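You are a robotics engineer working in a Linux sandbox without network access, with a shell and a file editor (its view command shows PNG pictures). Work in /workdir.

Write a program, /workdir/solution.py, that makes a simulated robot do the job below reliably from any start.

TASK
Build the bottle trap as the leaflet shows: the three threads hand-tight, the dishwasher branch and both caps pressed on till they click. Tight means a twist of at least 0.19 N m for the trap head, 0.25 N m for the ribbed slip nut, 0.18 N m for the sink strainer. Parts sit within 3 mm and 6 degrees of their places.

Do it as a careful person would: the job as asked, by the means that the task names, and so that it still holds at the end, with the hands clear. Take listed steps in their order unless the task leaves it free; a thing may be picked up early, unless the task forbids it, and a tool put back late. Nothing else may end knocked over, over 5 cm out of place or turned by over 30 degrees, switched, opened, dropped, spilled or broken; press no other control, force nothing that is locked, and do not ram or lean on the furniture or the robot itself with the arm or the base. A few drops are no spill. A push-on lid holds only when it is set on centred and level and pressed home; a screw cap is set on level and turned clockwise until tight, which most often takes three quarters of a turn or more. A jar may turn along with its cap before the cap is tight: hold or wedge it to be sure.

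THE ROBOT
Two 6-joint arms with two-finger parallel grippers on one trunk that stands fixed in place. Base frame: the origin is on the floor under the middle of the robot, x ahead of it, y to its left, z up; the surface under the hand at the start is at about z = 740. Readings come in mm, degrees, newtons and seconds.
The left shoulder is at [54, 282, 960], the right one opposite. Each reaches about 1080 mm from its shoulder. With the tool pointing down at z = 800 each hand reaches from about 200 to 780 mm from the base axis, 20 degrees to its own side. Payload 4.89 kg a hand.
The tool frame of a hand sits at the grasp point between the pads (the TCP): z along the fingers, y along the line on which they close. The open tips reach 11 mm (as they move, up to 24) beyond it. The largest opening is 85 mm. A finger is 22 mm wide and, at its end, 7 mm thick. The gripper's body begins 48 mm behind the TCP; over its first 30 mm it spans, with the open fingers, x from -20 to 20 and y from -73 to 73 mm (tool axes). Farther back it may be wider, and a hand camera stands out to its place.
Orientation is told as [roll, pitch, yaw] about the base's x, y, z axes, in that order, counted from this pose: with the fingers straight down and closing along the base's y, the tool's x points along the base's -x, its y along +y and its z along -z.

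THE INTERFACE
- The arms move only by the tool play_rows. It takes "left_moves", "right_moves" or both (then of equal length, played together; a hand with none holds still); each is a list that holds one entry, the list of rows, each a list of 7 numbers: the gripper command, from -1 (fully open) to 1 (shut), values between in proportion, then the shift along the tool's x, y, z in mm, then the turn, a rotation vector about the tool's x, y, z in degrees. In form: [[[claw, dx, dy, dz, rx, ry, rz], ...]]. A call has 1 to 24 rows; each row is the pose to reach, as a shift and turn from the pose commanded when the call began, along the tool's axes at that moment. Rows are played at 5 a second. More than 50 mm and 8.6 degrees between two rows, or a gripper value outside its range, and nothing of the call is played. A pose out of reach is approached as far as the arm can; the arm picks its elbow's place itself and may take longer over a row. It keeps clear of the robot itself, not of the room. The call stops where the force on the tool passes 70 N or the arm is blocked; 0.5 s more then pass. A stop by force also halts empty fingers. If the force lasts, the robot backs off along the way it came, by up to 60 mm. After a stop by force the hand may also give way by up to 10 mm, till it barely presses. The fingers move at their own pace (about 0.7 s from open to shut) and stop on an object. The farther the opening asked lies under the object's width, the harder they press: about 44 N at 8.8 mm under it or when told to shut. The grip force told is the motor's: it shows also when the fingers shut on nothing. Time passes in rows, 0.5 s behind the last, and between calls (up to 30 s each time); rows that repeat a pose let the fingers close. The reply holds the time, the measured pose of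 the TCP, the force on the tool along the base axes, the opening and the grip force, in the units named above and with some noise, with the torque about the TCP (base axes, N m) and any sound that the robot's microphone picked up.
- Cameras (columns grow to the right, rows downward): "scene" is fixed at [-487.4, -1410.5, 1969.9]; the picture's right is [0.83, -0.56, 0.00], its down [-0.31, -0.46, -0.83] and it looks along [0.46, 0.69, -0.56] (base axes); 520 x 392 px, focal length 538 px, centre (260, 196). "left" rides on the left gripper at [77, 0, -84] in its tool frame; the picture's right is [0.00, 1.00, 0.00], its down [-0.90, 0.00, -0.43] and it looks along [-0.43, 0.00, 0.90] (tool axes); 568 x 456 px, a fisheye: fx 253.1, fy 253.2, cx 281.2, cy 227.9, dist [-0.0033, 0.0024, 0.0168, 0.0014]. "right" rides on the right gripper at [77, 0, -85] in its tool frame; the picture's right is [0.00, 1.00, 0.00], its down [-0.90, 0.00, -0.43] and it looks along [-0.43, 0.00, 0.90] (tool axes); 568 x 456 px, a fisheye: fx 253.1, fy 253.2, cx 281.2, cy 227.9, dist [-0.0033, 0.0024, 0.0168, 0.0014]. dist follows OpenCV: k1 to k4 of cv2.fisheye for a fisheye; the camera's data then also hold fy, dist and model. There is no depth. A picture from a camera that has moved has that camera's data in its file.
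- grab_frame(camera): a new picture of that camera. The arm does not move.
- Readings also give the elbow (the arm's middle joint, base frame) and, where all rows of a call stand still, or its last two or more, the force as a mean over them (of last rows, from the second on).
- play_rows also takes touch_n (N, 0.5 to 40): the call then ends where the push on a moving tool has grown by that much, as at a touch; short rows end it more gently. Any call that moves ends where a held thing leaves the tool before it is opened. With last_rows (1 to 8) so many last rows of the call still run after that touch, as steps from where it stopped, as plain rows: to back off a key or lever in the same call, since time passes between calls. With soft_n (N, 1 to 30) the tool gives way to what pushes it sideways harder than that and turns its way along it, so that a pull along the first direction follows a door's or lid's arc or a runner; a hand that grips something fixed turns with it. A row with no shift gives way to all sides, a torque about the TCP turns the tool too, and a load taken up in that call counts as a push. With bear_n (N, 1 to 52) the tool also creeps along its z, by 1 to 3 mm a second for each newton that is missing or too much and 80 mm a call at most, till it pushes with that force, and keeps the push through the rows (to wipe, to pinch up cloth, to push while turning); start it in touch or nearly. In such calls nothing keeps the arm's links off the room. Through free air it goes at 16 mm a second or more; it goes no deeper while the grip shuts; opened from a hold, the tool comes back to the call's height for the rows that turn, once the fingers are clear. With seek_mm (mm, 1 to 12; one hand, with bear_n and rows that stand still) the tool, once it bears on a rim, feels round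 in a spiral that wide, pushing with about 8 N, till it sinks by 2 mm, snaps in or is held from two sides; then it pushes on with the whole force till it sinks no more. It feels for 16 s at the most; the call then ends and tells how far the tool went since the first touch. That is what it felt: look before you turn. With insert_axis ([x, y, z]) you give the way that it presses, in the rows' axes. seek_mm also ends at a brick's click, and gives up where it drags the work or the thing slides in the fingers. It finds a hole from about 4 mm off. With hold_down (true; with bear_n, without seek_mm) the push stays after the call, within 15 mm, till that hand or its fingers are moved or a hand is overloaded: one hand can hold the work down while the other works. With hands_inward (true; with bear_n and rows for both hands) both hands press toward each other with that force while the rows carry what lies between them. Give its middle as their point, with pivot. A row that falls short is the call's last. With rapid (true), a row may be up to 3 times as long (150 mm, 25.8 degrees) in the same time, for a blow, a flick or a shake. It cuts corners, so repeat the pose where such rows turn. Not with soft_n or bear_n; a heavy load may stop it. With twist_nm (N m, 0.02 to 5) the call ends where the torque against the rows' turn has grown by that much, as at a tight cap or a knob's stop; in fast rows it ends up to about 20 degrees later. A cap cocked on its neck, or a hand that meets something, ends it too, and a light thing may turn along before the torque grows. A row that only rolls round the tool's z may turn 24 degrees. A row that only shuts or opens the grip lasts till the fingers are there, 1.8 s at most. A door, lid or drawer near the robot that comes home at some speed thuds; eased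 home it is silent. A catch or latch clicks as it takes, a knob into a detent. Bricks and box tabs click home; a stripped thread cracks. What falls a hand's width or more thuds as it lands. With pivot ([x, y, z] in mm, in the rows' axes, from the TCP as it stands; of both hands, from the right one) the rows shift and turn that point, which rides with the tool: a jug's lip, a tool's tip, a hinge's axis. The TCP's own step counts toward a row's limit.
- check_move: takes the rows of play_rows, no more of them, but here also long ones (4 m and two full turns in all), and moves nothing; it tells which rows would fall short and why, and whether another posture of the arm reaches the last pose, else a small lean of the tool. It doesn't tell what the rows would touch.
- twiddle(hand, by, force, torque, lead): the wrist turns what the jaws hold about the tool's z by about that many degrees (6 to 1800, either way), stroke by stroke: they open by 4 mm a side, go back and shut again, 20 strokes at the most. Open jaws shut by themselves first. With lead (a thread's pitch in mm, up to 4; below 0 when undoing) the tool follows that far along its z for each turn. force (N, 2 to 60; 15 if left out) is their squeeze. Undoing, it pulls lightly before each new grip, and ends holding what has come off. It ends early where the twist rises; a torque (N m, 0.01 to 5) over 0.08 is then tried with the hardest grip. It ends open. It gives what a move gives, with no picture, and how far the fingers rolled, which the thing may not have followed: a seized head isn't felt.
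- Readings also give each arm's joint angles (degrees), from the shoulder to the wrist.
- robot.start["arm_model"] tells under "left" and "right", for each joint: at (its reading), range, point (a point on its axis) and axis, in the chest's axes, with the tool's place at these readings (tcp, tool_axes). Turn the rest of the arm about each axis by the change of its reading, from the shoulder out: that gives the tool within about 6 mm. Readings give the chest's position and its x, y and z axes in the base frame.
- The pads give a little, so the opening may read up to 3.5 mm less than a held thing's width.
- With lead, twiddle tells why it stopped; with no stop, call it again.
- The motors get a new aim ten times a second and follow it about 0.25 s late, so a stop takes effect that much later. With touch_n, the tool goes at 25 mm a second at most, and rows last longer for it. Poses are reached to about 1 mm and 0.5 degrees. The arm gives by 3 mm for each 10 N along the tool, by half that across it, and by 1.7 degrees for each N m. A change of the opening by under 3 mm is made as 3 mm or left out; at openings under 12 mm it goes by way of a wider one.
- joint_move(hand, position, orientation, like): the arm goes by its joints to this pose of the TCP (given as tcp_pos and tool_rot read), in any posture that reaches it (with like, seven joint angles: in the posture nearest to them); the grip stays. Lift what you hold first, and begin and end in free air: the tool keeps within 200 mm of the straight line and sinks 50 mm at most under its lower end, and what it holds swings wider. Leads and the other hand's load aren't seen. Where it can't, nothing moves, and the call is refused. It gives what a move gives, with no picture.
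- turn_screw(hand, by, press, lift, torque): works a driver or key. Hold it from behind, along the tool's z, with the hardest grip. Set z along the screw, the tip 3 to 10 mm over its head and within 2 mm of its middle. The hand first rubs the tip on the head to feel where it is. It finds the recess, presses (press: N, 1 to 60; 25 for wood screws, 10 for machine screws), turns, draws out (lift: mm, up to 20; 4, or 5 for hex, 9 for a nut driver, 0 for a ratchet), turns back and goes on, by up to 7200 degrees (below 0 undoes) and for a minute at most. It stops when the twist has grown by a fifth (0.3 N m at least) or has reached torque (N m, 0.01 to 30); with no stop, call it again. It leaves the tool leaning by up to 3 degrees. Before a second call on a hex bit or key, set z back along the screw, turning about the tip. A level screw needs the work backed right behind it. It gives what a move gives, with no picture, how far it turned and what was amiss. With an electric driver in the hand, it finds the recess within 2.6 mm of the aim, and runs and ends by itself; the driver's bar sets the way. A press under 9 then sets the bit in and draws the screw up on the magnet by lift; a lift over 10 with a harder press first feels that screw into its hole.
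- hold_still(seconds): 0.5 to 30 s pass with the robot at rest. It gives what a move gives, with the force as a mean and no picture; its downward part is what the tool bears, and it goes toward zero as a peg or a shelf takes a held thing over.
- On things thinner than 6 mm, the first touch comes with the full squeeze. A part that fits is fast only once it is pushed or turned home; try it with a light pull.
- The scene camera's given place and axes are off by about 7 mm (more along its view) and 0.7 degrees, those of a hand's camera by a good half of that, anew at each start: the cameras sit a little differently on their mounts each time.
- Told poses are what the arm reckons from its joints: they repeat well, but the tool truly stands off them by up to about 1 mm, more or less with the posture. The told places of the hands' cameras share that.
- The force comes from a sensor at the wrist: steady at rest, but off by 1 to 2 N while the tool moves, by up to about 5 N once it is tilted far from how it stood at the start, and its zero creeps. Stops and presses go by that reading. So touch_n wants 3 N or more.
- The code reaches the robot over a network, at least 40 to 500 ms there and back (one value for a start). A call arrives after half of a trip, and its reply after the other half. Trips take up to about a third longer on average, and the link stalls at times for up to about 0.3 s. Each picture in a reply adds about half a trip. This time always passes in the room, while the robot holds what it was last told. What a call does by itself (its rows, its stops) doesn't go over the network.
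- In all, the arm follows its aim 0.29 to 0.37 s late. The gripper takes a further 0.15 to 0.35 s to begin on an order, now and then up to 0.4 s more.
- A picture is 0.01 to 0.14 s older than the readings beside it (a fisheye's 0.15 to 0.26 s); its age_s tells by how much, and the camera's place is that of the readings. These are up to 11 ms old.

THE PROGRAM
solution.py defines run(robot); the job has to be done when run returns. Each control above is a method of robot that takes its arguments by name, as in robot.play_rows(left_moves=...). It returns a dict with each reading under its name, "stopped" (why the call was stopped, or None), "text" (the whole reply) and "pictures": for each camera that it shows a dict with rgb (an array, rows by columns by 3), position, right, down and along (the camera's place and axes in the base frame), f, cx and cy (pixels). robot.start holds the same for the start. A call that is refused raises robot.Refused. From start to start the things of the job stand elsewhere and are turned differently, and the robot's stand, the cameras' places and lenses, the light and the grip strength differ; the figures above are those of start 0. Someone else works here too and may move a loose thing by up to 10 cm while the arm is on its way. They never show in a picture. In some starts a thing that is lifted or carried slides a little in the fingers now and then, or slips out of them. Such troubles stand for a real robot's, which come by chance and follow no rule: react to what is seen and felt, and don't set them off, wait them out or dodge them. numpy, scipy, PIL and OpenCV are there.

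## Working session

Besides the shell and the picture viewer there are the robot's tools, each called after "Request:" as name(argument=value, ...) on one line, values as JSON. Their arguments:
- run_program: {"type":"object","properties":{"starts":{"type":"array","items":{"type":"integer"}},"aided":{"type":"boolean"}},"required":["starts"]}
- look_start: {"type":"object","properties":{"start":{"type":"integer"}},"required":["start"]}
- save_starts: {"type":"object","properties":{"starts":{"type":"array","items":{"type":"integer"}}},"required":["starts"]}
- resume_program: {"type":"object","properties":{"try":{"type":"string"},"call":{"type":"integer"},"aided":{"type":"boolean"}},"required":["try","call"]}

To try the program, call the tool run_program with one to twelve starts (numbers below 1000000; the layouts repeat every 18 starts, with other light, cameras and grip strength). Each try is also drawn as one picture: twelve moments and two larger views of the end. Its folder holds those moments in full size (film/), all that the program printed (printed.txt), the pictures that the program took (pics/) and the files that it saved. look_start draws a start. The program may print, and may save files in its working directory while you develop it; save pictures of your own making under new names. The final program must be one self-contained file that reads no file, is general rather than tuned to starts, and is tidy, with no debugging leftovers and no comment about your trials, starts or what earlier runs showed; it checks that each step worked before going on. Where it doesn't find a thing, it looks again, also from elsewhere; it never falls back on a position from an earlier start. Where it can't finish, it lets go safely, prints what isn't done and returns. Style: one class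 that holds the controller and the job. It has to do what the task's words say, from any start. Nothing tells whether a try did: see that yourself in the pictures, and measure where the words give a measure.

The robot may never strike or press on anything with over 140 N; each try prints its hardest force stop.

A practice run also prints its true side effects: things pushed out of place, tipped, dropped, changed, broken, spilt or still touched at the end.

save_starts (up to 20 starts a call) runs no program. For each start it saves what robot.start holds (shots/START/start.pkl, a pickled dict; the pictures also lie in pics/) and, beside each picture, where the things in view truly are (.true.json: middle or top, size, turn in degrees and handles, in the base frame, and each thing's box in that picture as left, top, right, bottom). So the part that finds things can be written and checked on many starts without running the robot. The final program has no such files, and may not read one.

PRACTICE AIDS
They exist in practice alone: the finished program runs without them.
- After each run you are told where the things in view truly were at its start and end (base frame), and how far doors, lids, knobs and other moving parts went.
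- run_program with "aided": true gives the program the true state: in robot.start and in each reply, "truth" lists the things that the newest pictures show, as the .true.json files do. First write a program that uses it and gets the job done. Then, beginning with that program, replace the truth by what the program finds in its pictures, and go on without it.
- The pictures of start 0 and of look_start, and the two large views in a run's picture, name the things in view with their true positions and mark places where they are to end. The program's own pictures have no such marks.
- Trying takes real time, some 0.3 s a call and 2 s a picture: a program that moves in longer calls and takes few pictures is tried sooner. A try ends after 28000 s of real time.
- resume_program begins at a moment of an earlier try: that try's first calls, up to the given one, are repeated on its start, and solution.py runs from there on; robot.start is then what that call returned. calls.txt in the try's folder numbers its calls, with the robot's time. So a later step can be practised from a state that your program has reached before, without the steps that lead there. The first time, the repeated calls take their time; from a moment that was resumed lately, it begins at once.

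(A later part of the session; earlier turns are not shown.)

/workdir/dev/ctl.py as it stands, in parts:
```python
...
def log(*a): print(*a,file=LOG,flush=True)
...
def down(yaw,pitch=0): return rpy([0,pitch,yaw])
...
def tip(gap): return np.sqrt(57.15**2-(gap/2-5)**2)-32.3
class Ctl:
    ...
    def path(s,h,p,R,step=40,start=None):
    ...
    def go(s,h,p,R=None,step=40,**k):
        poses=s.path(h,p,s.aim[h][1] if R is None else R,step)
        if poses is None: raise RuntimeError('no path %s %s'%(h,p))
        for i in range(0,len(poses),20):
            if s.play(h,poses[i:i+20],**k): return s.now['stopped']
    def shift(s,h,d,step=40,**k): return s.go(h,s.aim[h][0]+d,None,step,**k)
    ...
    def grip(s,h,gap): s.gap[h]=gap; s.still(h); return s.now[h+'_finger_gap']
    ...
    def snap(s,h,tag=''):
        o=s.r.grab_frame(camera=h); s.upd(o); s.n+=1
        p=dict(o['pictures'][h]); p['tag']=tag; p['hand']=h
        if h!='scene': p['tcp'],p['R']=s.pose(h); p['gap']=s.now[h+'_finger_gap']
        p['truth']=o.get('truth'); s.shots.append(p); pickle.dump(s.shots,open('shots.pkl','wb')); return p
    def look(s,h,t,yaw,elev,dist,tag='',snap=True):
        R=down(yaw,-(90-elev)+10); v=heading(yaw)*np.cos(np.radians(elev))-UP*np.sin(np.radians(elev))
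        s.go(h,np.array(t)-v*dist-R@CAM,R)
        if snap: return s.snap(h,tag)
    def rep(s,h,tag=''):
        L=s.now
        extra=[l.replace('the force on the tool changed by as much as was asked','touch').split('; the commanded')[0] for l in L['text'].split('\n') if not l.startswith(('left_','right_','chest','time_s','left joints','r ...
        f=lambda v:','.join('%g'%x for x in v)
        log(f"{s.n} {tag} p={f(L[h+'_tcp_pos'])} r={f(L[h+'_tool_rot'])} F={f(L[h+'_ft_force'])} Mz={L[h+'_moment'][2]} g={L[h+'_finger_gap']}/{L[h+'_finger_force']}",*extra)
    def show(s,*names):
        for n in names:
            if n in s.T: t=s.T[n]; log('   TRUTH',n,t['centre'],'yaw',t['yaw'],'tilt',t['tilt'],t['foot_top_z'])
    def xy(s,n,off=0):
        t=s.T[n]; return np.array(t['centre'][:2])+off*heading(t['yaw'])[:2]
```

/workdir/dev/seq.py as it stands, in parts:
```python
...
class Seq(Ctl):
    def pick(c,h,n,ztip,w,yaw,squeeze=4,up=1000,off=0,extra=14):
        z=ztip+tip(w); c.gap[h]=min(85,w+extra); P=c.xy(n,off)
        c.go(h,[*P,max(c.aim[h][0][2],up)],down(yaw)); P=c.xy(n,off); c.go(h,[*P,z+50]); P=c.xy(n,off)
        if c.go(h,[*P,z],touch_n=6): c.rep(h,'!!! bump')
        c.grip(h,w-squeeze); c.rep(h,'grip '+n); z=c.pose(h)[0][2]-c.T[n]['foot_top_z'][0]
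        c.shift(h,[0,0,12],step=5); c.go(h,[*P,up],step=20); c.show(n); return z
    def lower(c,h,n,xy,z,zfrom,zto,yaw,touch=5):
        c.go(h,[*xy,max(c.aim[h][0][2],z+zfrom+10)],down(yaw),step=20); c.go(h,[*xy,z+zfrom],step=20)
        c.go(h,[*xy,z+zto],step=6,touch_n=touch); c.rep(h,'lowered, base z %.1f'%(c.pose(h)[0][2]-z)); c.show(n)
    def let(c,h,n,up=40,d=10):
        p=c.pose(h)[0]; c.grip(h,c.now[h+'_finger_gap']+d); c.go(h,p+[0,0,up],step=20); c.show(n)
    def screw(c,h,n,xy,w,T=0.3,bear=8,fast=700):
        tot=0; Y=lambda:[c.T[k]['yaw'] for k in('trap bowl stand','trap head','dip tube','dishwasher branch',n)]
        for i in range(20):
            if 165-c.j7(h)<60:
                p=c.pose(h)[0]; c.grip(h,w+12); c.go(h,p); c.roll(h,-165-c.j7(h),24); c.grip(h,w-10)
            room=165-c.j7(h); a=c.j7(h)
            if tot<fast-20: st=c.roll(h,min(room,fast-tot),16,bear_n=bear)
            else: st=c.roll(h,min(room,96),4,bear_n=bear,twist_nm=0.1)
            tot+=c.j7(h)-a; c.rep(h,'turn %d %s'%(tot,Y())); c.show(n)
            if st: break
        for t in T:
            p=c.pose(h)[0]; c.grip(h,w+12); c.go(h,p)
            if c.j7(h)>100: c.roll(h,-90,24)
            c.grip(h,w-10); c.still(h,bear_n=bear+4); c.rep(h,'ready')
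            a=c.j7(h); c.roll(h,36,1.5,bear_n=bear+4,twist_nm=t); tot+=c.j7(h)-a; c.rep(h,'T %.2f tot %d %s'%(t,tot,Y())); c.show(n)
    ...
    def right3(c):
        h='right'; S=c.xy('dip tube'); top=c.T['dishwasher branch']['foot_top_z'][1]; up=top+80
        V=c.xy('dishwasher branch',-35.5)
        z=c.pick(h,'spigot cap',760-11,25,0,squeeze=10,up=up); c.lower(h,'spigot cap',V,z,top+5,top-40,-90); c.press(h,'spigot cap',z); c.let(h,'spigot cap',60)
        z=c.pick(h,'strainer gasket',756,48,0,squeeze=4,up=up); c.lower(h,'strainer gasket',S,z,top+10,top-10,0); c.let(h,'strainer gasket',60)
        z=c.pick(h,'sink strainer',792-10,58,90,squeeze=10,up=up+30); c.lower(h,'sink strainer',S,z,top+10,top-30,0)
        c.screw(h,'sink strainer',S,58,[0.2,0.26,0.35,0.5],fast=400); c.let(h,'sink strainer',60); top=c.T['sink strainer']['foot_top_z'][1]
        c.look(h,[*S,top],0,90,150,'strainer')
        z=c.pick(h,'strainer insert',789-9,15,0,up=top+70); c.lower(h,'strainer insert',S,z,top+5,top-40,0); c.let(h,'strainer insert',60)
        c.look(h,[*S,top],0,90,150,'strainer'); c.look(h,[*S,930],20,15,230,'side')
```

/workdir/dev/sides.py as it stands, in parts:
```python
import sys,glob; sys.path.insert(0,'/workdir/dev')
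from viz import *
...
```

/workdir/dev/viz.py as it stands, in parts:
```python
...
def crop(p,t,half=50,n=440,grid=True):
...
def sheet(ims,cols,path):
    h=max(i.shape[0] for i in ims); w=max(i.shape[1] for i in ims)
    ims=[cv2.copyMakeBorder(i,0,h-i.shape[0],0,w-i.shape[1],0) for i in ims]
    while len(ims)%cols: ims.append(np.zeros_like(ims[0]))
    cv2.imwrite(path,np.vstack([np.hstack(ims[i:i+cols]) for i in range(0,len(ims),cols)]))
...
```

```bash
cd /workdir; head -3 runs/016_start14/calls.txt; grep -n "" runs/016_start14/calls.txt | sed -n '200,210p'; cat > solution.py <<'E'
import sys,time; sys.path.insert(0,'/workdir/dev')
from seq import *
def run(robot):
    c=Seq(robot); h='right'; c.rep(h); c.snap(h); c.show('spigot cap','dishwasher branch'); S=c.xy('dip tube'); top=978; up=top+80
    z=c.pick(h,'strainer gasket',755,48,0,squeeze=0.67,up=up); c.lower(h,'strainer gasket',S,z,top+10,top-2,0); c.let(h,'strainer gasket',60)
    c.look(h,[*S,top],0,90,150,'gasket')
    z=c.pick(h,'sink strainer',792-14,58,90,squeeze=10,up=up+30); c.lower(h,'sink strainer',S,z,top+10,top-30,0)
    l='left'; V=c.xy('dishwasher branch',-35.5); y=c.T['dishwasher branch']['yaw']
    R=down(y+180,62); log(R[:,2],R[:,0]); c.gap[l]=50
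    p=np.array([*V,956])-R[:,2]*(tip(28)-14)
    c.go(l,p-R[:,2]*120+[0,0,30],R); c.rep(l); c.go(l,p-R[:,2]*50); c.go(l,p,touch_n=5); c.rep(l,'straddle'); c.grip(l,27); c.rep(l); c.snap(l,'held'); c.snap('scene')
    c.screw(h,'sink strainer',S,58,[0.2,0.26,0.35,0.5,0.7],fast=1000); c.rep(l); c.let(h,'sink strainer',60); c.grip(l,50); c.shift(l,-R[:,2]*120); c.show('dishwasher branch','spigot cap','strainer gasket')
    top=c.T['sink strainer']['foot_top_z'][1]
    c.look(h,[*S,top],0,90,150,'strainer'); c.look(h,[*S,940],40,15,200,'side')
E
```

```text
1 3.5 s play_rows
2 5.5 s play_rows
3 8.3 s play_rows
200:200 434.6 s play_rows
201:201 435.6 s play_rows
202:202 436.6 s play_rows
203:203 437.6 s play_rows
204:204 438.6 s play_rows
205:205 439.6 s play_rows
206:206 440.6 s play_rows
207:207 442.6 s play_rows
208:208 444.4 s play_rows
209:209 448.0 s play_rows
210:210 450.4 s play_rows
```

```bash
cd /workdir; ls; ls dev runs; cat solution.py; cat dev/ctl.py
```

```text
dev
pics
runs
shots
solution.py
start0
dev:
__pycache__
base.py
ctl.py
exp.py
logs.sh
seq.py
show.py
sides.py
viz.py

runs:
002_start0
003_start0
004_start14
005_start14
006_start14
006_start32
006_start50
007_start14
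007_start32
007_start50
008_start14
008_start32
008_start50
009_start14
009_start32
009_start50
010_start14
010_start32
010_start50
010_start68
011_start14
011_start32
011_start50
011_start68
012_start32
013_start32
014_start32
015_start14
015_start50
016_start14
017_start12
017_start30
017_start48
017_start66
import sys,time; sys.path.insert(0,'/workdir/dev')
from seq import *
def run(robot):
    c=Seq(robot); h='right'; c.rep(h); c.snap(h); c.show('spigot cap','dishwasher branch'); S=c.xy('dip tube'); top=978; up=top+80
    z=c.pick(h,'strainer gasket',755,48,0,squeeze=0.67,up=up); c.lower(h,'strainer gasket',S,z,top+10,top-2,0); c.let(h,'strainer gasket',60)
    c.look(h,[*S,top],0,90,150,'gasket')
    z=c.pick(h,'sink strainer',792-14,58,90,squeeze=10,up=up+30); c.lower(h,'sink strainer',S,z,top+10,top-30,0)
    l='left'; V=c.xy('dishwasher branch',-35.5); y=c.T['dishwasher branch']['yaw']
    R=down(y+180,62); log(R[:,2],R[:,0]); c.gap[l]=50
    p=np.array([*V,956])-R[:,2]*(tip(28)-14)
    c.go(l,p-R[:,2]*120+[0,0,30],R); c.rep(l); c.go(l,p-R[:,2]*50); c.go(l,p,touch_n=5); c.rep(l,'straddle'); c.grip(l,27); c.rep(l); c.snap(l,'held'); c.snap('scene')
    c.screw(h,'sink strainer',S,58,[0.2,0.26,0.35,0.5,0.7],fast=1000); c.rep(l); c.let(h,'sink strainer',60); c.grip(l,50); c.shift(l,-R[:,2]*120); c.show('dishwasher branch','spigot cap','strainer gasket')
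    top=c.T['sink strainer']['foot_top_z'][1]
    c.look(h,[*S,top],0,90,150,'strainer'); c.look(h,[*S,940],40,15,200,'side')
import numpy as np, os, pickle, time
from scipy.spatial.transform import Rotation as Rot
UP=np.array([0,0,1.]); CAM=np.array([77,0,-84.])
LOG=open('log.txt','w')
def log(*a): print(*a,file=LOG,flush=True)
def startno(): return int(os.getcwd().split('start')[-1].split('_')[0])
def turn(axis,deg): return Rot.from_rotvec(np.asarray(axis,float)*deg,degrees=True).as_matrix()
def rpy(a): return Rot.from_euler('xyz',a,degrees=True).as_matrix()@np.diag([-1.,1,-1])
def down(yaw,pitch=0): return rpy([0,pitch,yaw])
def heading(deg): return np.array([np.cos(np.radians(deg)),np.sin(np.radians(deg)),0])
def wrap(a): return (a+180)%360-180
def tip(gap): return np.sqrt(57.15**2-(gap/2-5)**2)-32.3
class Ctl:
    def __init__(s,robot,model=None):
        s.r=robot; s.now=robot.start; s.shots=[]; s.T={}; s.n=0
        model=robot.start.get('arm_model') or pickle.load(open('/workdir/shots/0/start.pkl','rb'))['arm_model']
        s.arm={}
        for h,side in(('left',1),('right',-1)):
            m=model[h]; P=np.array(m['point']); n=np.array(m['axis'][1]); flat=lambda v:np.linalg.norm(v-n*(v@n))
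            s.arm[h]=dict(side=side,base=P[0]+s.now['chest position'],offset=abs((P[5]-P[0])@n),upper=flat(P[3]-P[1]),fore=flat(P[4]-P[3]),
                wrist=abs((P[6]-P[5])@m['axis'][5]),tool=abs((np.array(m['tcp'])-P[5])@m['axis'][6]),range=np.delete(m['range'],2,0))
        s.gap={h:(s.now[h+'_finger_gap'] if s.now[h+'_finger_force']<3 else s.now[h+'_finger_gap']-s.now[h+'_finger_force']/4) for h in s.arm}
        s.aim={h:s.pose(h) for h in s.arm}; s.upd(robot.start)
    def upd(s,o): s.T.update({t['name']:t for t in o.get('truth',[])})
    def pose(s,h): return np.array(s.now[h+'_tcp_pos']),rpy(s.now[h+'_tool_rot'])
    def ik(s,h,p,R):
        a=s.arm[h]; z=R[:,2]; W=p-a['tool']*z-a['base']; rho=np.hypot(W[0],W[1])
        if rho<a['offset']+100: return None
        psi=np.degrees(np.arctan2(W[1],W[0])+a['side']*np.arcsin(a['offset']/rho)); f,n=heading(psi),heading(psi+90)
        w=np.cross(z,n); w/=np.linalg.norm(w)+1e-9
        Q=W-a['wrist']*w; r,hh=Q@f,Q[2]; c=(r*r+hh*hh-a['upper']**2-a['fore']**2)/(2*a['upper']*a['fore'])
        if abs(c)>1: return None
        e=np.arccos(c); sh=np.arctan2(r,hh)-np.arctan2(a['fore']*np.sin(e),a['upper']+a['fore']*c)
        roll=np.arctan2(R[:,0]@np.cross(w,z),-R[:,0]@w)
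        return np.array([-a['side']*psi,*np.degrees([sh,e,sh+e+np.arctan2(w[2],w@f),np.arccos(-a['side']*(z@n)),-a['side']*roll])])
    def slack(s,h,q):
        if q is None: return -99
        r=s.arm[h]['range']; return min((q-r[:,0]).min(),(r[:,1]-q).min(),q[4]-15)
    def path(s,h,p,R,step=40,start=None):
        p0,R0=start or s.aim[h]; p=np.array(p,float)
        ax=np.cross(R0[:,2],R[:,2]); swing=np.degrees(np.arctan2(np.linalg.norm(ax),R0[:,2]@R[:,2])); ax/=np.linalg.norm(ax)+1e-12
        roll=Rot.from_matrix((turn(ax,swing)@R0).T@R).as_rotvec(degrees=True)[2]
        for rl in(roll,roll-360*np.sign(roll)):
            n=int(np.ceil(max(1,1.3*np.linalg.norm(p-p0)/step,1.3*np.hypot(swing,rl)/8.4)))
            t=np.arange(1,n+1)/n; t=t-0.3*np.sin(2*np.pi*t)/(2*np.pi)
            poses=[(p0+(p-p0)*u,turn(ax,swing*u)@R0@turn(UP,rl*u)) for u in t]
            q=[s.ik(h,*x) for x in [(p0,R0)]+poses]
            if all(s.slack(h,x)>0.5 for x in q[1:]) and q[0] is not None and np.abs(np.diff(q,axis=0)).max()<60: return poses
        return None
    def play(s,h,poses,**k):
        p0,R0=s.aim[h]; g=float(np.clip(1-2*s.gap[h]/85,-1,1)); s.n+=1
        rows=[[g,*map(float,R0.T@(p-p0)),*map(float,Rot.from_matrix(R0.T@R).as_rotvec(degrees=True))] for p,R in poses]
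        s.now=s.r.play_rows(**{h+'_moves':[rows]},**k); s.upd(s.now)
        s.aim[h]=s.pose(h) if s.now['stopped'] else poses[-1]
        if not k and np.linalg.norm(s.now[h+'_ft_force'])<3:
            p,R=s.aim[h]; q,Q=s.pose(h); w=1 if np.linalg.norm(q-p)>1.5 else 0.25*(np.linalg.norm(p-p0)>3)
            s.aim[h]=(p+w*(q-p),R@turn(Rot.from_matrix(R.T@Q).as_rotvec(degrees=True),w))
        if 'bear_n' in k and not s.now['stopped']:
            p,R=s.aim[h]; s.aim[h]=(p+R[:,2]*((s.pose(h)[0]-0.5*np.array(s.now[h+'_ft_force'])-p)@R[:,2]),R)
        return s.now['stopped']
    def go(s,h,p,R=None,step=40,**k):
        poses=s.path(h,p,s.aim[h][1] if R is None else R,step)
        if poses is None: raise RuntimeError('no path %s %s'%(h,p))
        for i in range(0,len(poses),20):
            if s.play(h,poses[i:i+20],**k): return s.now['stopped']
    def shift(s,h,d,step=40,**k): return s.go(h,s.aim[h][0]+d,None,step,**k)
    def still(s,h,n=2,**k): return s.play(h,[s.aim[h]]*n,**k)
    def grip(s,h,gap): s.gap[h]=gap; s.still(h); return s.now[h+'_finger_gap']
    def roll(s,h,deg,rate=20,**k):
        p,R=s.aim[h]; n=int(np.ceil(abs(deg)/rate)); g=float(np.clip(1-2*s.gap[h]/85,-1,1)); s.n+=1
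        s.now=s.r.play_rows(**{h+'_moves':[[[g,0,0,0,0,0,float(deg*(i+1)/n)] for i in range(n)]]},**k); s.upd(s.now)
        s.aim[h]=s.pose(h) if s.now['stopped'] else (p,R@turn(UP,deg))
        if 'bear_n' in k and not s.now['stopped']:
            p,R=s.aim[h]; s.aim[h]=(p+R[:,2]*((s.pose(h)[0]-0.5*np.array(s.now[h+'_ft_force'])-p)@R[:,2]),R)
        return s.now['stopped']
    def j7(s,h): return -s.arm[h]['side']*s.now[h+'_joint angles'][6]
    def snap(s,h,tag=''):
        o=s.r.grab_frame(camera=h); s.upd(o); s.n+=1
        p=dict(o['pictures'][h]); p['tag']=tag; p['hand']=h
        if h!='scene': p['tcp'],p['R']=s.pose(h); p['gap']=s.now[h+'_finger_gap']
        p['truth']=o.get('truth'); s.shots.append(p); pickle.dump(s.shots,open('shots.pkl','wb')); return p
    def look(s,h,t,yaw,elev,dist,tag='',snap=True):
        R=down(yaw,-(90-elev)+10); v=heading(yaw)*np.cos(np.radians(elev))-UP*np.sin(np.radians(elev))
        s.go(h,np.array(t)-v*dist-R@CAM,R)
        if snap: return s.snap(h,tag)
    def rep(s,h,tag=''):
        L=s.now
        extra=[l.replace('the force on the tool changed by as much as was asked','touch').split('; the commanded')[0] for l in L['text'].split('\n') if not l.startswith(('left_','right_','chest','time_s','left joints','right joints'))]
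        f=lambda v:','.join('%g'%x for x in v)
        log(f"{s.n} {tag} p={f(L[h+'_tcp_pos'])} r={f(L[h+'_tool_rot'])} F={f(L[h+'_ft_force'])} Mz={L[h+'_moment'][2]} g={L[h+'_finger_gap']}/{L[h+'_finger_force']}",*extra)
    def show(s,*names):
        for n in names:
            if n in s.T: t=s.T[n]; log('   TRUTH',n,t['centre'],'yaw',t['yaw'],'tilt',t['tilt'],t['foot_top_z'])
    def xy(s,n,off=0):
        t=s.T[n]; return np.array(t['centre'][:2])+off*heading(t['yaw'])[:2]
```

```bash
cd /workdir; cat dev/seq.py; cat dev/viz.py; cat dev/logs.sh
```

```text
from ctl import *
class Seq(Ctl):
    def pick(c,h,n,ztip,w,yaw,squeeze=4,up=1000,off=0,extra=14):
        z=ztip+tip(w); c.gap[h]=min(85,w+extra); P=c.xy(n,off)
        c.go(h,[*P,max(c.aim[h][0][2],up)],down(yaw)); P=c.xy(n,off); c.go(h,[*P,z+50]); P=c.xy(n,off)
        if c.go(h,[*P,z],touch_n=6): c.rep(h,'!!! bump')
        c.grip(h,w-squeeze); c.rep(h,'grip '+n); z=c.pose(h)[0][2]-c.T[n]['foot_top_z'][0]
        c.shift(h,[0,0,12],step=5); c.go(h,[*P,up],step=20); c.show(n); return z
    def lower(c,h,n,xy,z,zfrom,zto,yaw,touch=5):
        c.go(h,[*xy,max(c.aim[h][0][2],z+zfrom+10)],down(yaw),step=20); c.go(h,[*xy,z+zfrom],step=20)
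        c.go(h,[*xy,z+zto],step=6,touch_n=touch); c.rep(h,'lowered, base z %.1f'%(c.pose(h)[0][2]-z)); c.show(n)
    def let(c,h,n,up=40,d=10):
        p=c.pose(h)[0]; c.grip(h,c.now[h+'_finger_gap']+d); c.go(h,p+[0,0,up],step=20); c.show(n)
    def screw(c,h,n,xy,w,T=0.3,bear=8,fast=700):
        tot=0; Y=lambda:[c.T[k]['yaw'] for k in('trap bowl stand','trap head','dip tube','dishwasher branch',n)]
        for i in range(20):
            if 165-c.j7(h)<60:
                p=c.pose(h)[0]; c.grip(h,w+12); c.go(h,p); c.roll(h,-165-c.j7(h),24); c.grip(h,w-10)
            room=165-c.j7(h); a=c.j7(h)
            if tot<fast-20: st=c.roll(h,min(room,fast-tot),16,bear_n=bear)
            else: st=c.roll(h,min(room,96),4,bear_n=bear,twist_nm=0.1)
            tot+=c.j7(h)-a; c.rep(h,'turn %d %s'%(tot,Y())); c.show(n)
            if st: break
        for t in T:
            p=c.pose(h)[0]; c.grip(h,w+12); c.go(h,p)
            if c.j7(h)>100: c.roll(h,-90,24)
            c.grip(h,w-10); c.still(h,bear_n=bear+4); c.rep(h,'ready')
            a=c.j7(h); c.roll(h,36,1.5,bear_n=bear+4,twist_nm=t); tot+=c.j7(h)-a; c.rep(h,'T %.2f tot %d %s'%(t,tot,Y())); c.show(n)
    def press(c,h,n,z):
        for i in range(10):
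            p=c.pose(h)[0]; c.shift(h,[0,0,-2]); c.rep(h,'press %.1f'%(c.pose(h)[0][2]-z))
            if 'snap' in c.now['text']: break
            if c.now[h+'_ft_force'][2]>36: break
        c.shift(h,[0,0,c.now[h+'_ft_force'][2]*0.3])
    def left(c):
        h='left'; S=c.xy('trap bowl stand')
        z=c.pick(h,'catch cup',818-9,42,90,up=930); c.lower(h,'catch cup',S,z,836,768,0); c.let(h,'catch cup',80)
        z=c.pick(h,'bowl seal',754,50,90,squeeze=0.6,up=870)
        c.go(h,[*S,870],step=15); c.go(h,[*S,831+tip(50)],step=3); c.let(h,'bowl seal',80)
        z=c.pick(h,'trap head',826-12,40.8,90,squeeze=10,up=940,off=-31.5)
        c.lower(h,'trap head',S,z,845,815,85); c.screw(h,'trap head',S,40.8,0.36); c.let(h,'trap head',80)
        V=c.xy('trap head',63.5-31.5); c.look(h,[*V,890],0,90,150,'vent'); c.look(h,[*S,894],0,90,150,'head')
        y=c.T['trap head']['yaw']+180
        z=c.pick(h,'vent float',776-8,15,0,up=950); c.lower(h,'vent float',V,z,895,860,y); c.let(h,'vent float',60); c.look(h,[*V,890],0,90,150,'vent')
        z=c.pick(h,'vent cap',778-13,31,90,squeeze=10,up=960); c.lower(h,'vent cap',V,z,900,860,y); c.press(h,'vent cap',z); c.let(h,'vent cap',80)
        c.go(h,[450,400,1050],down(0))
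    def right(c):
        h='right'; S=c.xy('trap bowl stand')
        z=c.pick(h,'dip tube',905-20,32,0,squeeze=8,up=1080); c.lower(h,'dip tube',S,z,900,770,0); c.let(h,'dip tube',60)
        top=c.T['dip tube']['foot_top_z'][1]; up=top+70
        z=c.pick(h,'slip washer',759,40.5,0,up=up); c.lower(h,'slip washer',S,z,top+5,top-30,0); c.let(h,'slip washer',60)
        z=c.pick(h,'ribbed slip nut',756,49,0,squeeze=10,up=up); c.lower(h,'ribbed slip nut',S,z,top+5,870,0)
        c.screw(h,'ribbed slip nut',S,49,0.33); c.let(h,'ribbed slip nut',100); c.show('dip tube','slip washer')
    def right2(c):
        h='right'; S=c.xy('trap bowl stand'); top=c.T['dip tube']['foot_top_z'][1]; up=top+100
        y=c.T['dishwasher branch']['yaw']
        z=c.pick(h,'dishwasher branch',806-14,48,y,squeeze=10,up=up,off=20); c.lower(h,'dishwasher branch',S,z,top+5,top-40,-90); c.press(h,'dishwasher branch',z); c.let(h,'dishwasher branch',60)
        top=c.T['dishwasher branch']['foot_top_z'][1]; up=top+80
        V=c.xy('dishwasher branch',-5); c.look(h,[*V,top],0,90,150,'branch')
    def right3(c):
        h='right'; S=c.xy('dip tube'); top=c.T['dishwasher branch']['foot_top_z'][1]; up=top+80
        V=c.xy('dishwasher branch',-35.5)
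        z=c.pick(h,'spigot cap',760-11,25,0,squeeze=10,up=up); c.lower(h,'spigot cap',V,z,top+5,top-40,-90); c.press(h,'spigot cap',z); c.let(h,'spigot cap',60)
        z=c.pick(h,'strainer gasket',756,48,0,squeeze=4,up=up); c.lower(h,'strainer gasket',S,z,top+10,top-10,0); c.let(h,'strainer gasket',60)
        z=c.pick(h,'sink strainer',792-10,58,90,squeeze=10,up=up+30); c.lower(h,'sink strainer',S,z,top+10,top-30,0)
        c.screw(h,'sink strainer',S,58,[0.2,0.26,0.35,0.5],fast=400); c.let(h,'sink strainer',60); top=c.T['sink strainer']['foot_top_z'][1]
        c.look(h,[*S,top],0,90,150,'strainer')
        z=c.pick(h,'strainer insert',789-9,15,0,up=top+70); c.lower(h,'strainer insert',S,z,top+5,top-40,0); c.let(h,'strainer insert',60)
        c.look(h,[*S,top],0,90,150,'strainer'); c.look(h,[*S,930],20,15,230,'side')
import numpy as np, cv2, pickle
def proj(p,X):
    X=np.asarray(X,float); A=np.array([p['right'],p['down'],p['along']])
    c=(X-p['position'])@A.T
    r=np.hypot(c[...,0],c[...,1])+1e-12; th=np.arctan2(r,c[...,2]); k=p['dist']; t2=th*th
    td=th*(1+t2*(k[0]+t2*(k[1]+t2*(k[2]+t2*k[3]))))
    return np.stack([p['f']*td*c[...,0]/r+p['cx'],p['fy']*td*c[...,1]/r+p['cy']],-1)
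def crop(p,t,half=50,n=440,grid=True):
    t=np.array(t,float); v=t-p['position']; v/=np.linalg.norm(v)
    r=-np.array(p['right']); r=r-v*(r@v); r/=np.linalg.norm(r); d=np.cross(v,r)
    a=np.linspace(-half,half,n)
    X=t+a[None,:,None]*r+a[:,None,None]*d
    uv=proj(p,X).astype(np.float32)
    im=cv2.remap(p['rgb'],uv[...,0],uv[...,1],cv2.INTER_CUBIC)[...,::-1].copy()
    def P(X):
        X=np.asarray(X,float)-p['position']; D=np.linalg.norm(t-p['position']); s=D/(X@v)
        return np.stack([(X@r)*s,(X@d)*s],-1)/half*(n-1)/2+(n-1)/2
    if grid:
        for k in range(-int(half//10),int(half//10)+1):
            u=int(round((k*10/half+1)*(n-1)/2)); cv2.line(im,(u,0),(u,6),(0,0,255),1); cv2.line(im,(0,u),(6,u),(0,0,255),1)
    return im,P
def sheet(ims,cols,path):
    h=max(i.shape[0] for i in ims); w=max(i.shape[1] for i in ims)
    ims=[cv2.copyMakeBorder(i,0,h-i.shape[0],0,w-i.shape[1],0) for i in ims]
    while len(ims)%cols: ims.append(np.zeros_like(ims[0]))
    cv2.imwrite(path,np.vstack([np.hstack(ims[i:i+cols]) for i in range(0,len(ims),cols)]))
def label(im,s):
    cv2.putText(im,s,(10,22),0,0.55,(0,0,0),3); cv2.putText(im,s,(10,22),0,0.55,(0,255,255),1); return im
for d in /workdir/runs/$1_*; do echo $d; cut -c1-170 $d/log.txt | sed 's/ (left hand)//; s/ (right hand)//; s/stopped in //' | tail -n +${2:-1}; done
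```

Request:
resume_program(try="runs/016_start14", call=208, aided=true)

```text
start 14: the program ran to its end; ended at 592 s after 74 calls; force stops 0; side effects: none; picture: runs/018_start14/film.png
truly, at the start (base frame, mm): catch cup middle [699.0, 122.0, 785.0], turned 156.0 degrees; bowl seal middle [495.0, 250.0, 763.0], turned -90.0 degrees; vent float middle [552.0, 164.0, 764.0], turned 35.0 degrees; dip tube middle [606.0, -375.0, 822.0], turned 21.0 degrees; slip washer middle [485.0, -140.0, 764.0], turned -90.0 degrees; strainer gasket middle [585.0, -300.0, 763.0], turned -90.0 degrees; strainer insert middle [685.0, -220.0, 770.0], turned -90.0 degrees; trap head middle [595.0, 248.0, 789.0], turned -90.0 degrees; vent cap middle [526.0, 337.0, 765.0], turned -159.0 degrees; ribbed slip nut middle [477.0, -234.0, 763.0], turned 79.0 degrees; dishwasher branch middle [498.0, -49.0, 779.0], turned -63.0 degrees; spigot cap middle [676.0, -377.0, 750.0], turned 52.0 degrees; sink strainer middle [683.0, -121.0, 772.0], turned 95.0 degrees; trap bowl stand middle [635.0, 0.0, 791.0], turned -90.0 degrees; trap parts board middle [690.0, 0.0, 761.0], turned -90.0 degrees; yellow dish towel middle [820.0, -491.0, 769.0], its own corners [[933.0, -545.0, 746.0], [835.0, -499.0, 741.0], [741.0, -443.0, 741.0], [850.0, -430.0, 741.0]], 16% lying open
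truly, at the end (base frame, mm): dip tube middle [631.0, -3.0, 860.0], turned 7.0 degrees; strainer gasket middle [627.0, 0.0, 974.0], turned 166.0 degrees; strainer insert middle [685.0, -220.0, 770.0], turned -90.0 degrees; trap head middle [625.0, -34.0, 857.0], turned -99.0 degrees; vent cap middle [620.0, -66.0, 893.0], turned -172.0 degrees; ribbed slip nut middle [630.0, -3.0, 896.0], turned 71.0 degrees; dishwasher branch middle [635.0, 18.0, 951.0], turned -105.0 degrees; spigot cap middle [644.0, 52.0, 972.0], turned -46.0 degrees; sink strainer middle [629.0, -2.0, 982.0], turned 57.0 degrees; trap bowl stand middle [630.0, -3.0, 791.0], turned -94.0 degrees; trap parts board middle [690.0, 0.0, 761.0], turned -90.0 degrees; leaflet middle [839.0, 0.0, 885.0], turned -90.0 degrees; orange t-shirt middle [809.0, 472.0, 772.0], its own corners (two of the hem, then the upper outer ends) [[805.0, 551.0, 741.0], [813.0, 479.0, 741.0], [711.0, 423.0, 741.0], [886.0, 527.0, 741.0]], the middle of its top edge [787.0, 388.0, 745.0], 20% lying open
```

```bash
cd /workdir; sh dev/logs.sh 018; ls runs/018_start14/pics
```

```text
/workdir/runs/018_start14
0  p=636.3,57.7,1052.8 r=-0.1,-0.1,-90.1 F=0.1,-0.1,-0.8 Mz=0.01 g=34.7/0.0
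   TRUTH spigot cap [637.0, 58.0, 971.0] yaw -39.0 tilt 1 [961.0, 982.0]
   TRUTH dishwasher branch [635.0, 22.0, 951.0] yaw -92.0 tilt 1 [923.0, 979.0]
5 grip strainer gasket p=585.3,-299.9,776.6 r=0.2,-0.2,0 F=-0.2,-0.1,-0.4 Mz=0.03 g=48.1/1.4
   TRUTH strainer gasket [584.0, -299.0, 1043.0] yaw -90.0 tilt 0 [1040.0, 1047.0]
10 lowered, base z 975.5 p=634.4,-1.3,992.1 r=0,0,-0.1 F=0,0,-0.2 Mz=0.03 g=48.1/0.6
   TRUTH strainer gasket [634.0, -1.0, 978.0] yaw -90.0 tilt 0 [974.0, 982.0]
   TRUTH strainer gasket [634.0, -1.0, 974.0] yaw -90.0 tilt 3 [968.0, 979.0]
18 grip sink strainer p=683.3,-120.7,797.3 r=0.1,0.1,90 F=0.4,0.6,0.1 Mz=0.04 g=57.6/38.2
   TRUTH sink strainer [683.0, -121.0, 1062.0] yaw 95.0 tilt 0 [1042.0, 1082.0]
23 lowered, base z 971.6 p=634.1,-0.9,1016.9 r=0.2,-0.1,0.1 F=0,-0.2,-2.4 Mz=0.03 g=57.6/38.8 row 6: touch
   TRUTH sink strainer [632.0, 0.0, 992.0] yaw 5.0 tilt 1 [971.0, 1012.0]
[-0.03081443 -0.88240973 -0.46947156] [-0.01638432 -0.46918557  0.88294759]
24  p=639.8,172,1047.3 r=0.2,62.2,88 F=2.6,-1.9,-1.6 Mz=-0.34 g=50.4/0.1
26 straddle p=636.2,65.7,960.7 r=0,62.2,87.8 F=3.1,-1.8,-1.6 Mz=-0.4 g=50.4/0.2
27  p=636.2,65.8,960.7 r=0,62.2,87.8 F=3.1,-1.9,-1.4 Mz=-0.41 g=27.2/0.1
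30 turn 139 [-90.0, -95.0, 17.0, -93.0, -135.0] p=634,-0.8,1009.5 r=0.1,0.3,-139.8 F=-0.7,0,6.1 Mz=0.06 g=57.6/39.0
   TRUTH sink strainer [634.0, 0.0, 984.0] yaw -135.0 tilt 0 [964.0, 1004.0]
35 turn 469 [-90.0, -95.0, 18.0, -93.0, -105.0] p=633.8,-1,1004.1 r=0.1,0.4,-139.4 F=-0.8,0,8.2 Mz=0.06 g=56.9/35.7
   TRUTH sink strainer [634.0, 0.0, 982.0] yaw -105.0 tilt 0 [962.0, 1002.0]
40 turn 740 [-94.0, -99.0, 18.0, -94.0, 76.0] p=634.9,-5.7,994.9 r=-0.4,0,-81.3 F=1.3,-5,0.8 Mz=-0.08 g=38.3/0.3 heard: pop row 19: the held thing
   TRUTH sink strainer [632.0, 24.0, 988.0] yaw 76.0 tilt 14 [961.0, 1016.0]
45 ready p=635,-4.9,993.7 r=0.1,0.1,8.8 F=-0.5,2.2,11.6 Mz=0.03 g=57.2/38.0 heard: snap
46 T 0.20 tot 743 [-94.0, -99.0, 13.0, -99.0, 71.0] p=634.1,-4.7,994.1 r=0.1,0,6.4 F=-0.5,0.9,0.9 Mz=0.05 g=57.2/37.9 row 4: the torque grew by th
   TRUTH sink strainer [630.0, -4.0, 982.0] yaw 71.0 tilt 1 [961.0, 1002.0]
50 ready p=634.7,-4.1,994.1 r=0.1,-0.2,6.5 F=-1.9,0,13.4 Mz=0.1 g=57.2/34.4
51 T 0.26 tot 745 [-94.0, -99.0, 12.0, -100.0, 70.0] p=633.7,-4,994.4 r=0,-0.4,4.5 F=-0.8,-0.1,0.7 Mz=0.07 g=57.2/34.3 row 3: the torque grew by t
   TRUTH sink strainer [630.0, -3.0, 982.0] yaw 70.0 tilt 1 [961.0, 1002.0]
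55 ready p=634.1,-3.6,994.4 r=0,-0.5,4.7 F=-2,-0.4,13.3 Mz=0.11 g=57.2/38.3
56 T 0.35 tot 748 [-94.0, -99.0, 10.0, -102.0, 67.0] p=633.2,-3.2,994.6 r=-0.1,-0.5,1.8 F=-0.8,0.3,0.5 Mz=0.08 g=57.2/38.4 row 4: the torque grew 
   TRUTH sink strainer [629.0, -3.0, 982.0] yaw 67.0 tilt 0 [962.0, 1002.0]
60 ready p=633.3,-3,994.6 r=-0.2,-0.6,1.9 F=-0.9,-0.4,13.6 Mz=0.06 g=57.6/38.5
61 T 0.50 tot 751 [-94.0, -99.0, 9.0, -103.0, 65.0] p=633,-3.1,994.6 r=-0.3,-0.6,-1.8 F=0.1,-0.1,0.2 Mz=0.05 g=57.6/39.0 row 4: the torque grew by
   TRUTH sink strainer [629.0, -2.0, 982.0] yaw 65.0 tilt 0 [962.0, 1002.0]
65 ready p=633.2,-2.9,994.5 r=-0.3,-0.8,-1.6 F=-1.3,-0.6,15.2 Mz=0.08 g=57.6/39.0
66 T 0.70 tot 776 [-94.0, -99.0, 5.0, -107.0, 55.0] p=632.5,-3.4,991.3 r=-0.2,-0.8,-25.7 F=0.4,-0.8,0.5 Mz=0.12 g=56.3/35.4 row 19: the torque gre
   TRUTH sink strainer [628.0, -1.0, 982.0] yaw 55.0 tilt 1 [961.0, 1003.0]
66  p=643.9,65.3,961.4 r=0,62.2,87.9 F=4.4,-1.9,-1.7 Mz=-0.3 g=27.5/0.9 row 19: the torque grew by the amount asked
   TRUTH sink strainer [629.0, -1.0, 982.0] yaw 57.0 tilt 1 [961.0, 1002.0]
   TRUTH dishwasher branch [635.0, 18.0, 951.0] yaw -105.0 tilt 1 [923.0, 979.0]
   TRUTH spigot cap [644.0, 52.0, 972.0] yaw -46.0 tilt 1 [962.0, 982.0]
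   TRUTH strainer gasket [627.0, 0.0, 974.0] yaw 166.0 tilt 1 [970.0, 979.0]
253_right.json
253_right.png
267_right.json
267_right.png
283_left.json
283_left.png
284_scene.json
284_scene.png
329_right.json
329_right.png
331_right.json
331_right.png
```

View /workdir/runs/018_start14/film.png

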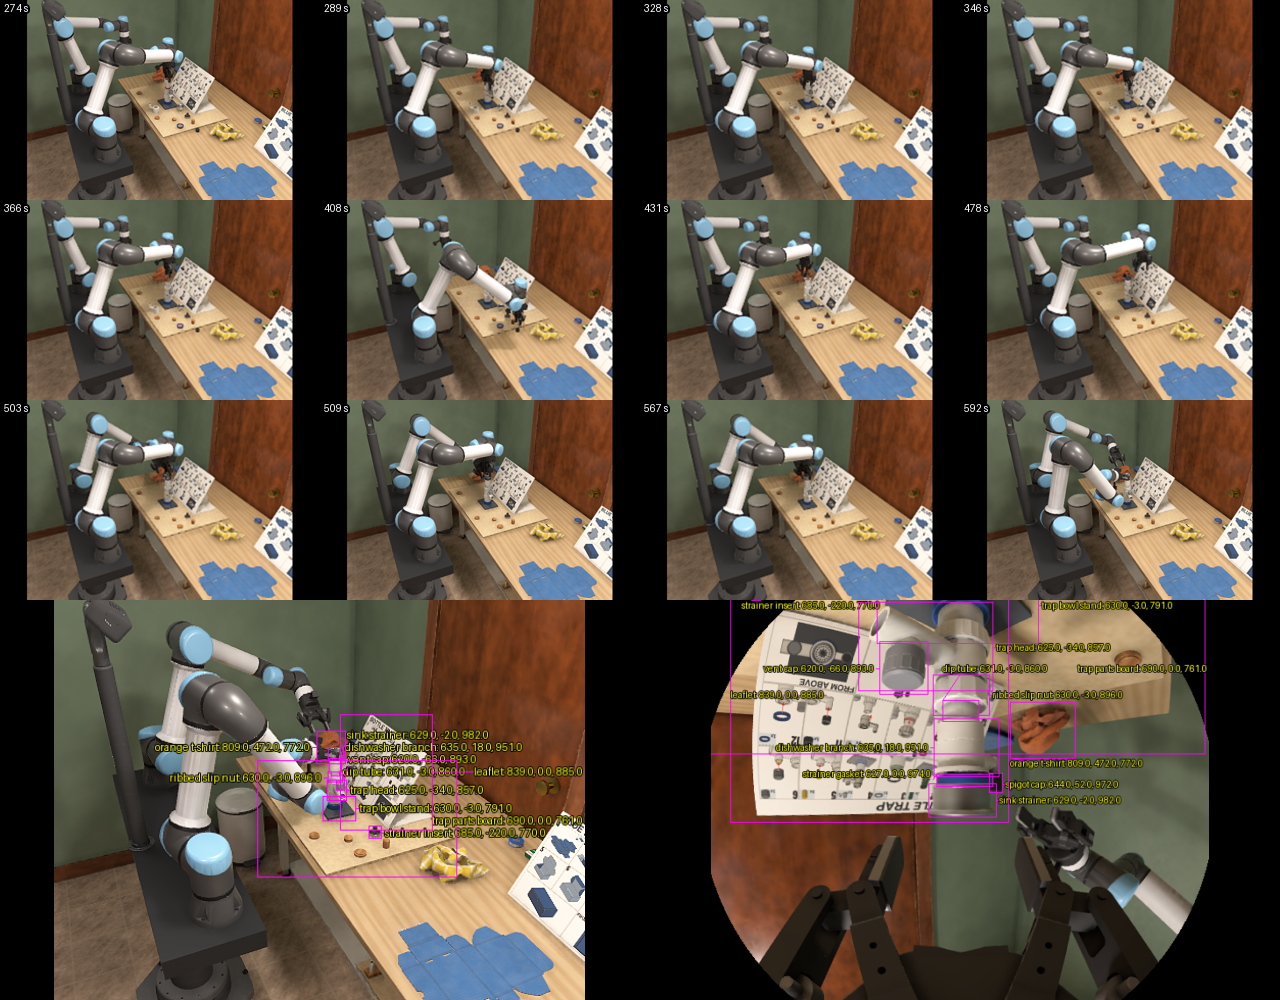

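```bash
cd /workdir; cat > /tmp/v.py <<'E'
import sys; sys.path.insert(0,'/workdir/dev')
from viz import *
S=pickle.load(open('runs/018_start14/shots.pkl','rb'))
for p in S: print(p['tag'],p['hand'],p['position'])
ims=[]
ims.append(crop(S[1],[634,0,975],50)[0])
ims.append(crop(S[2],[634,20,975],70)[0])
ims.append(crop(S[4],[630,0,1000],60)[0])
ims.append(crop(S[5],[630,0,965],50)[0])
ims.append(crop(S[5],[630,0,900],130)[0])
ims.append(cv2.resize(S[2]['rgb'][...,::-1],(548,440)))
sheet(ims,3,'/tmp/a.png')
E
python /tmp/v.py; grep -n "pop\|snap" runs/018_start14/calls.txt | head; tail -n 60 runs/018_start14/calls.txt | cut -c1-220 | head -40
```

```text
 right [ 636.7  134.2 1137.4]
gasket right [ 635.    -1.9 1128.3]
held left [ 637.7  105.2 1067.3]
 scene [ -140.7 -1606.1  1860.2]
strainer right [ 6.3410e+02 -8.0000e-01  1.1522e+03]
side right [ 484.7 -125.4  992.9]
223 477.8 s play_rows
224 480.1 s play_rows
225 483.0 s play_rows
226 484.6 s play_rows
227 486.2 s play_rows
228 490.8 s play_rows
229 494.4 s play_rows
230 495.9 s play_rows
231 497.9 s play_rows
232 502.1 s play_rows
233 503.5 s play_rows
234 506.3 s play_rows
235 508.1 s play_rows
236 508.3 s grab_frame
237 508.6 s grab_frame
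238 511.3 s play_rows
239 513.8 s play_rows
240 514.8 s play_rows
241 518.4 s play_rows
242 520.0 s play_rows
243 525.0 s play_rows
244 527.0 s play_rows
245 528.0 s play_rows
246 531.6 s play_rows
247 533.2 s play_rows
248 537.6 s play_rows
249 539.0 s play_rows
250 540.0 s play_rows
251 541.6 s play_rows
252 543.4 s play_rows
253 544.6 s play_rows
254 546.1 s play_rows
255 547.9 s play_rows
256 548.9 s play_rows
257 550.7 s play_rows
258 551.9 s play_rows
259 553.2 s play_rows
260 554.7 s play_rows
261 555.7 s play_rows
262 557.2 s play_rows
```

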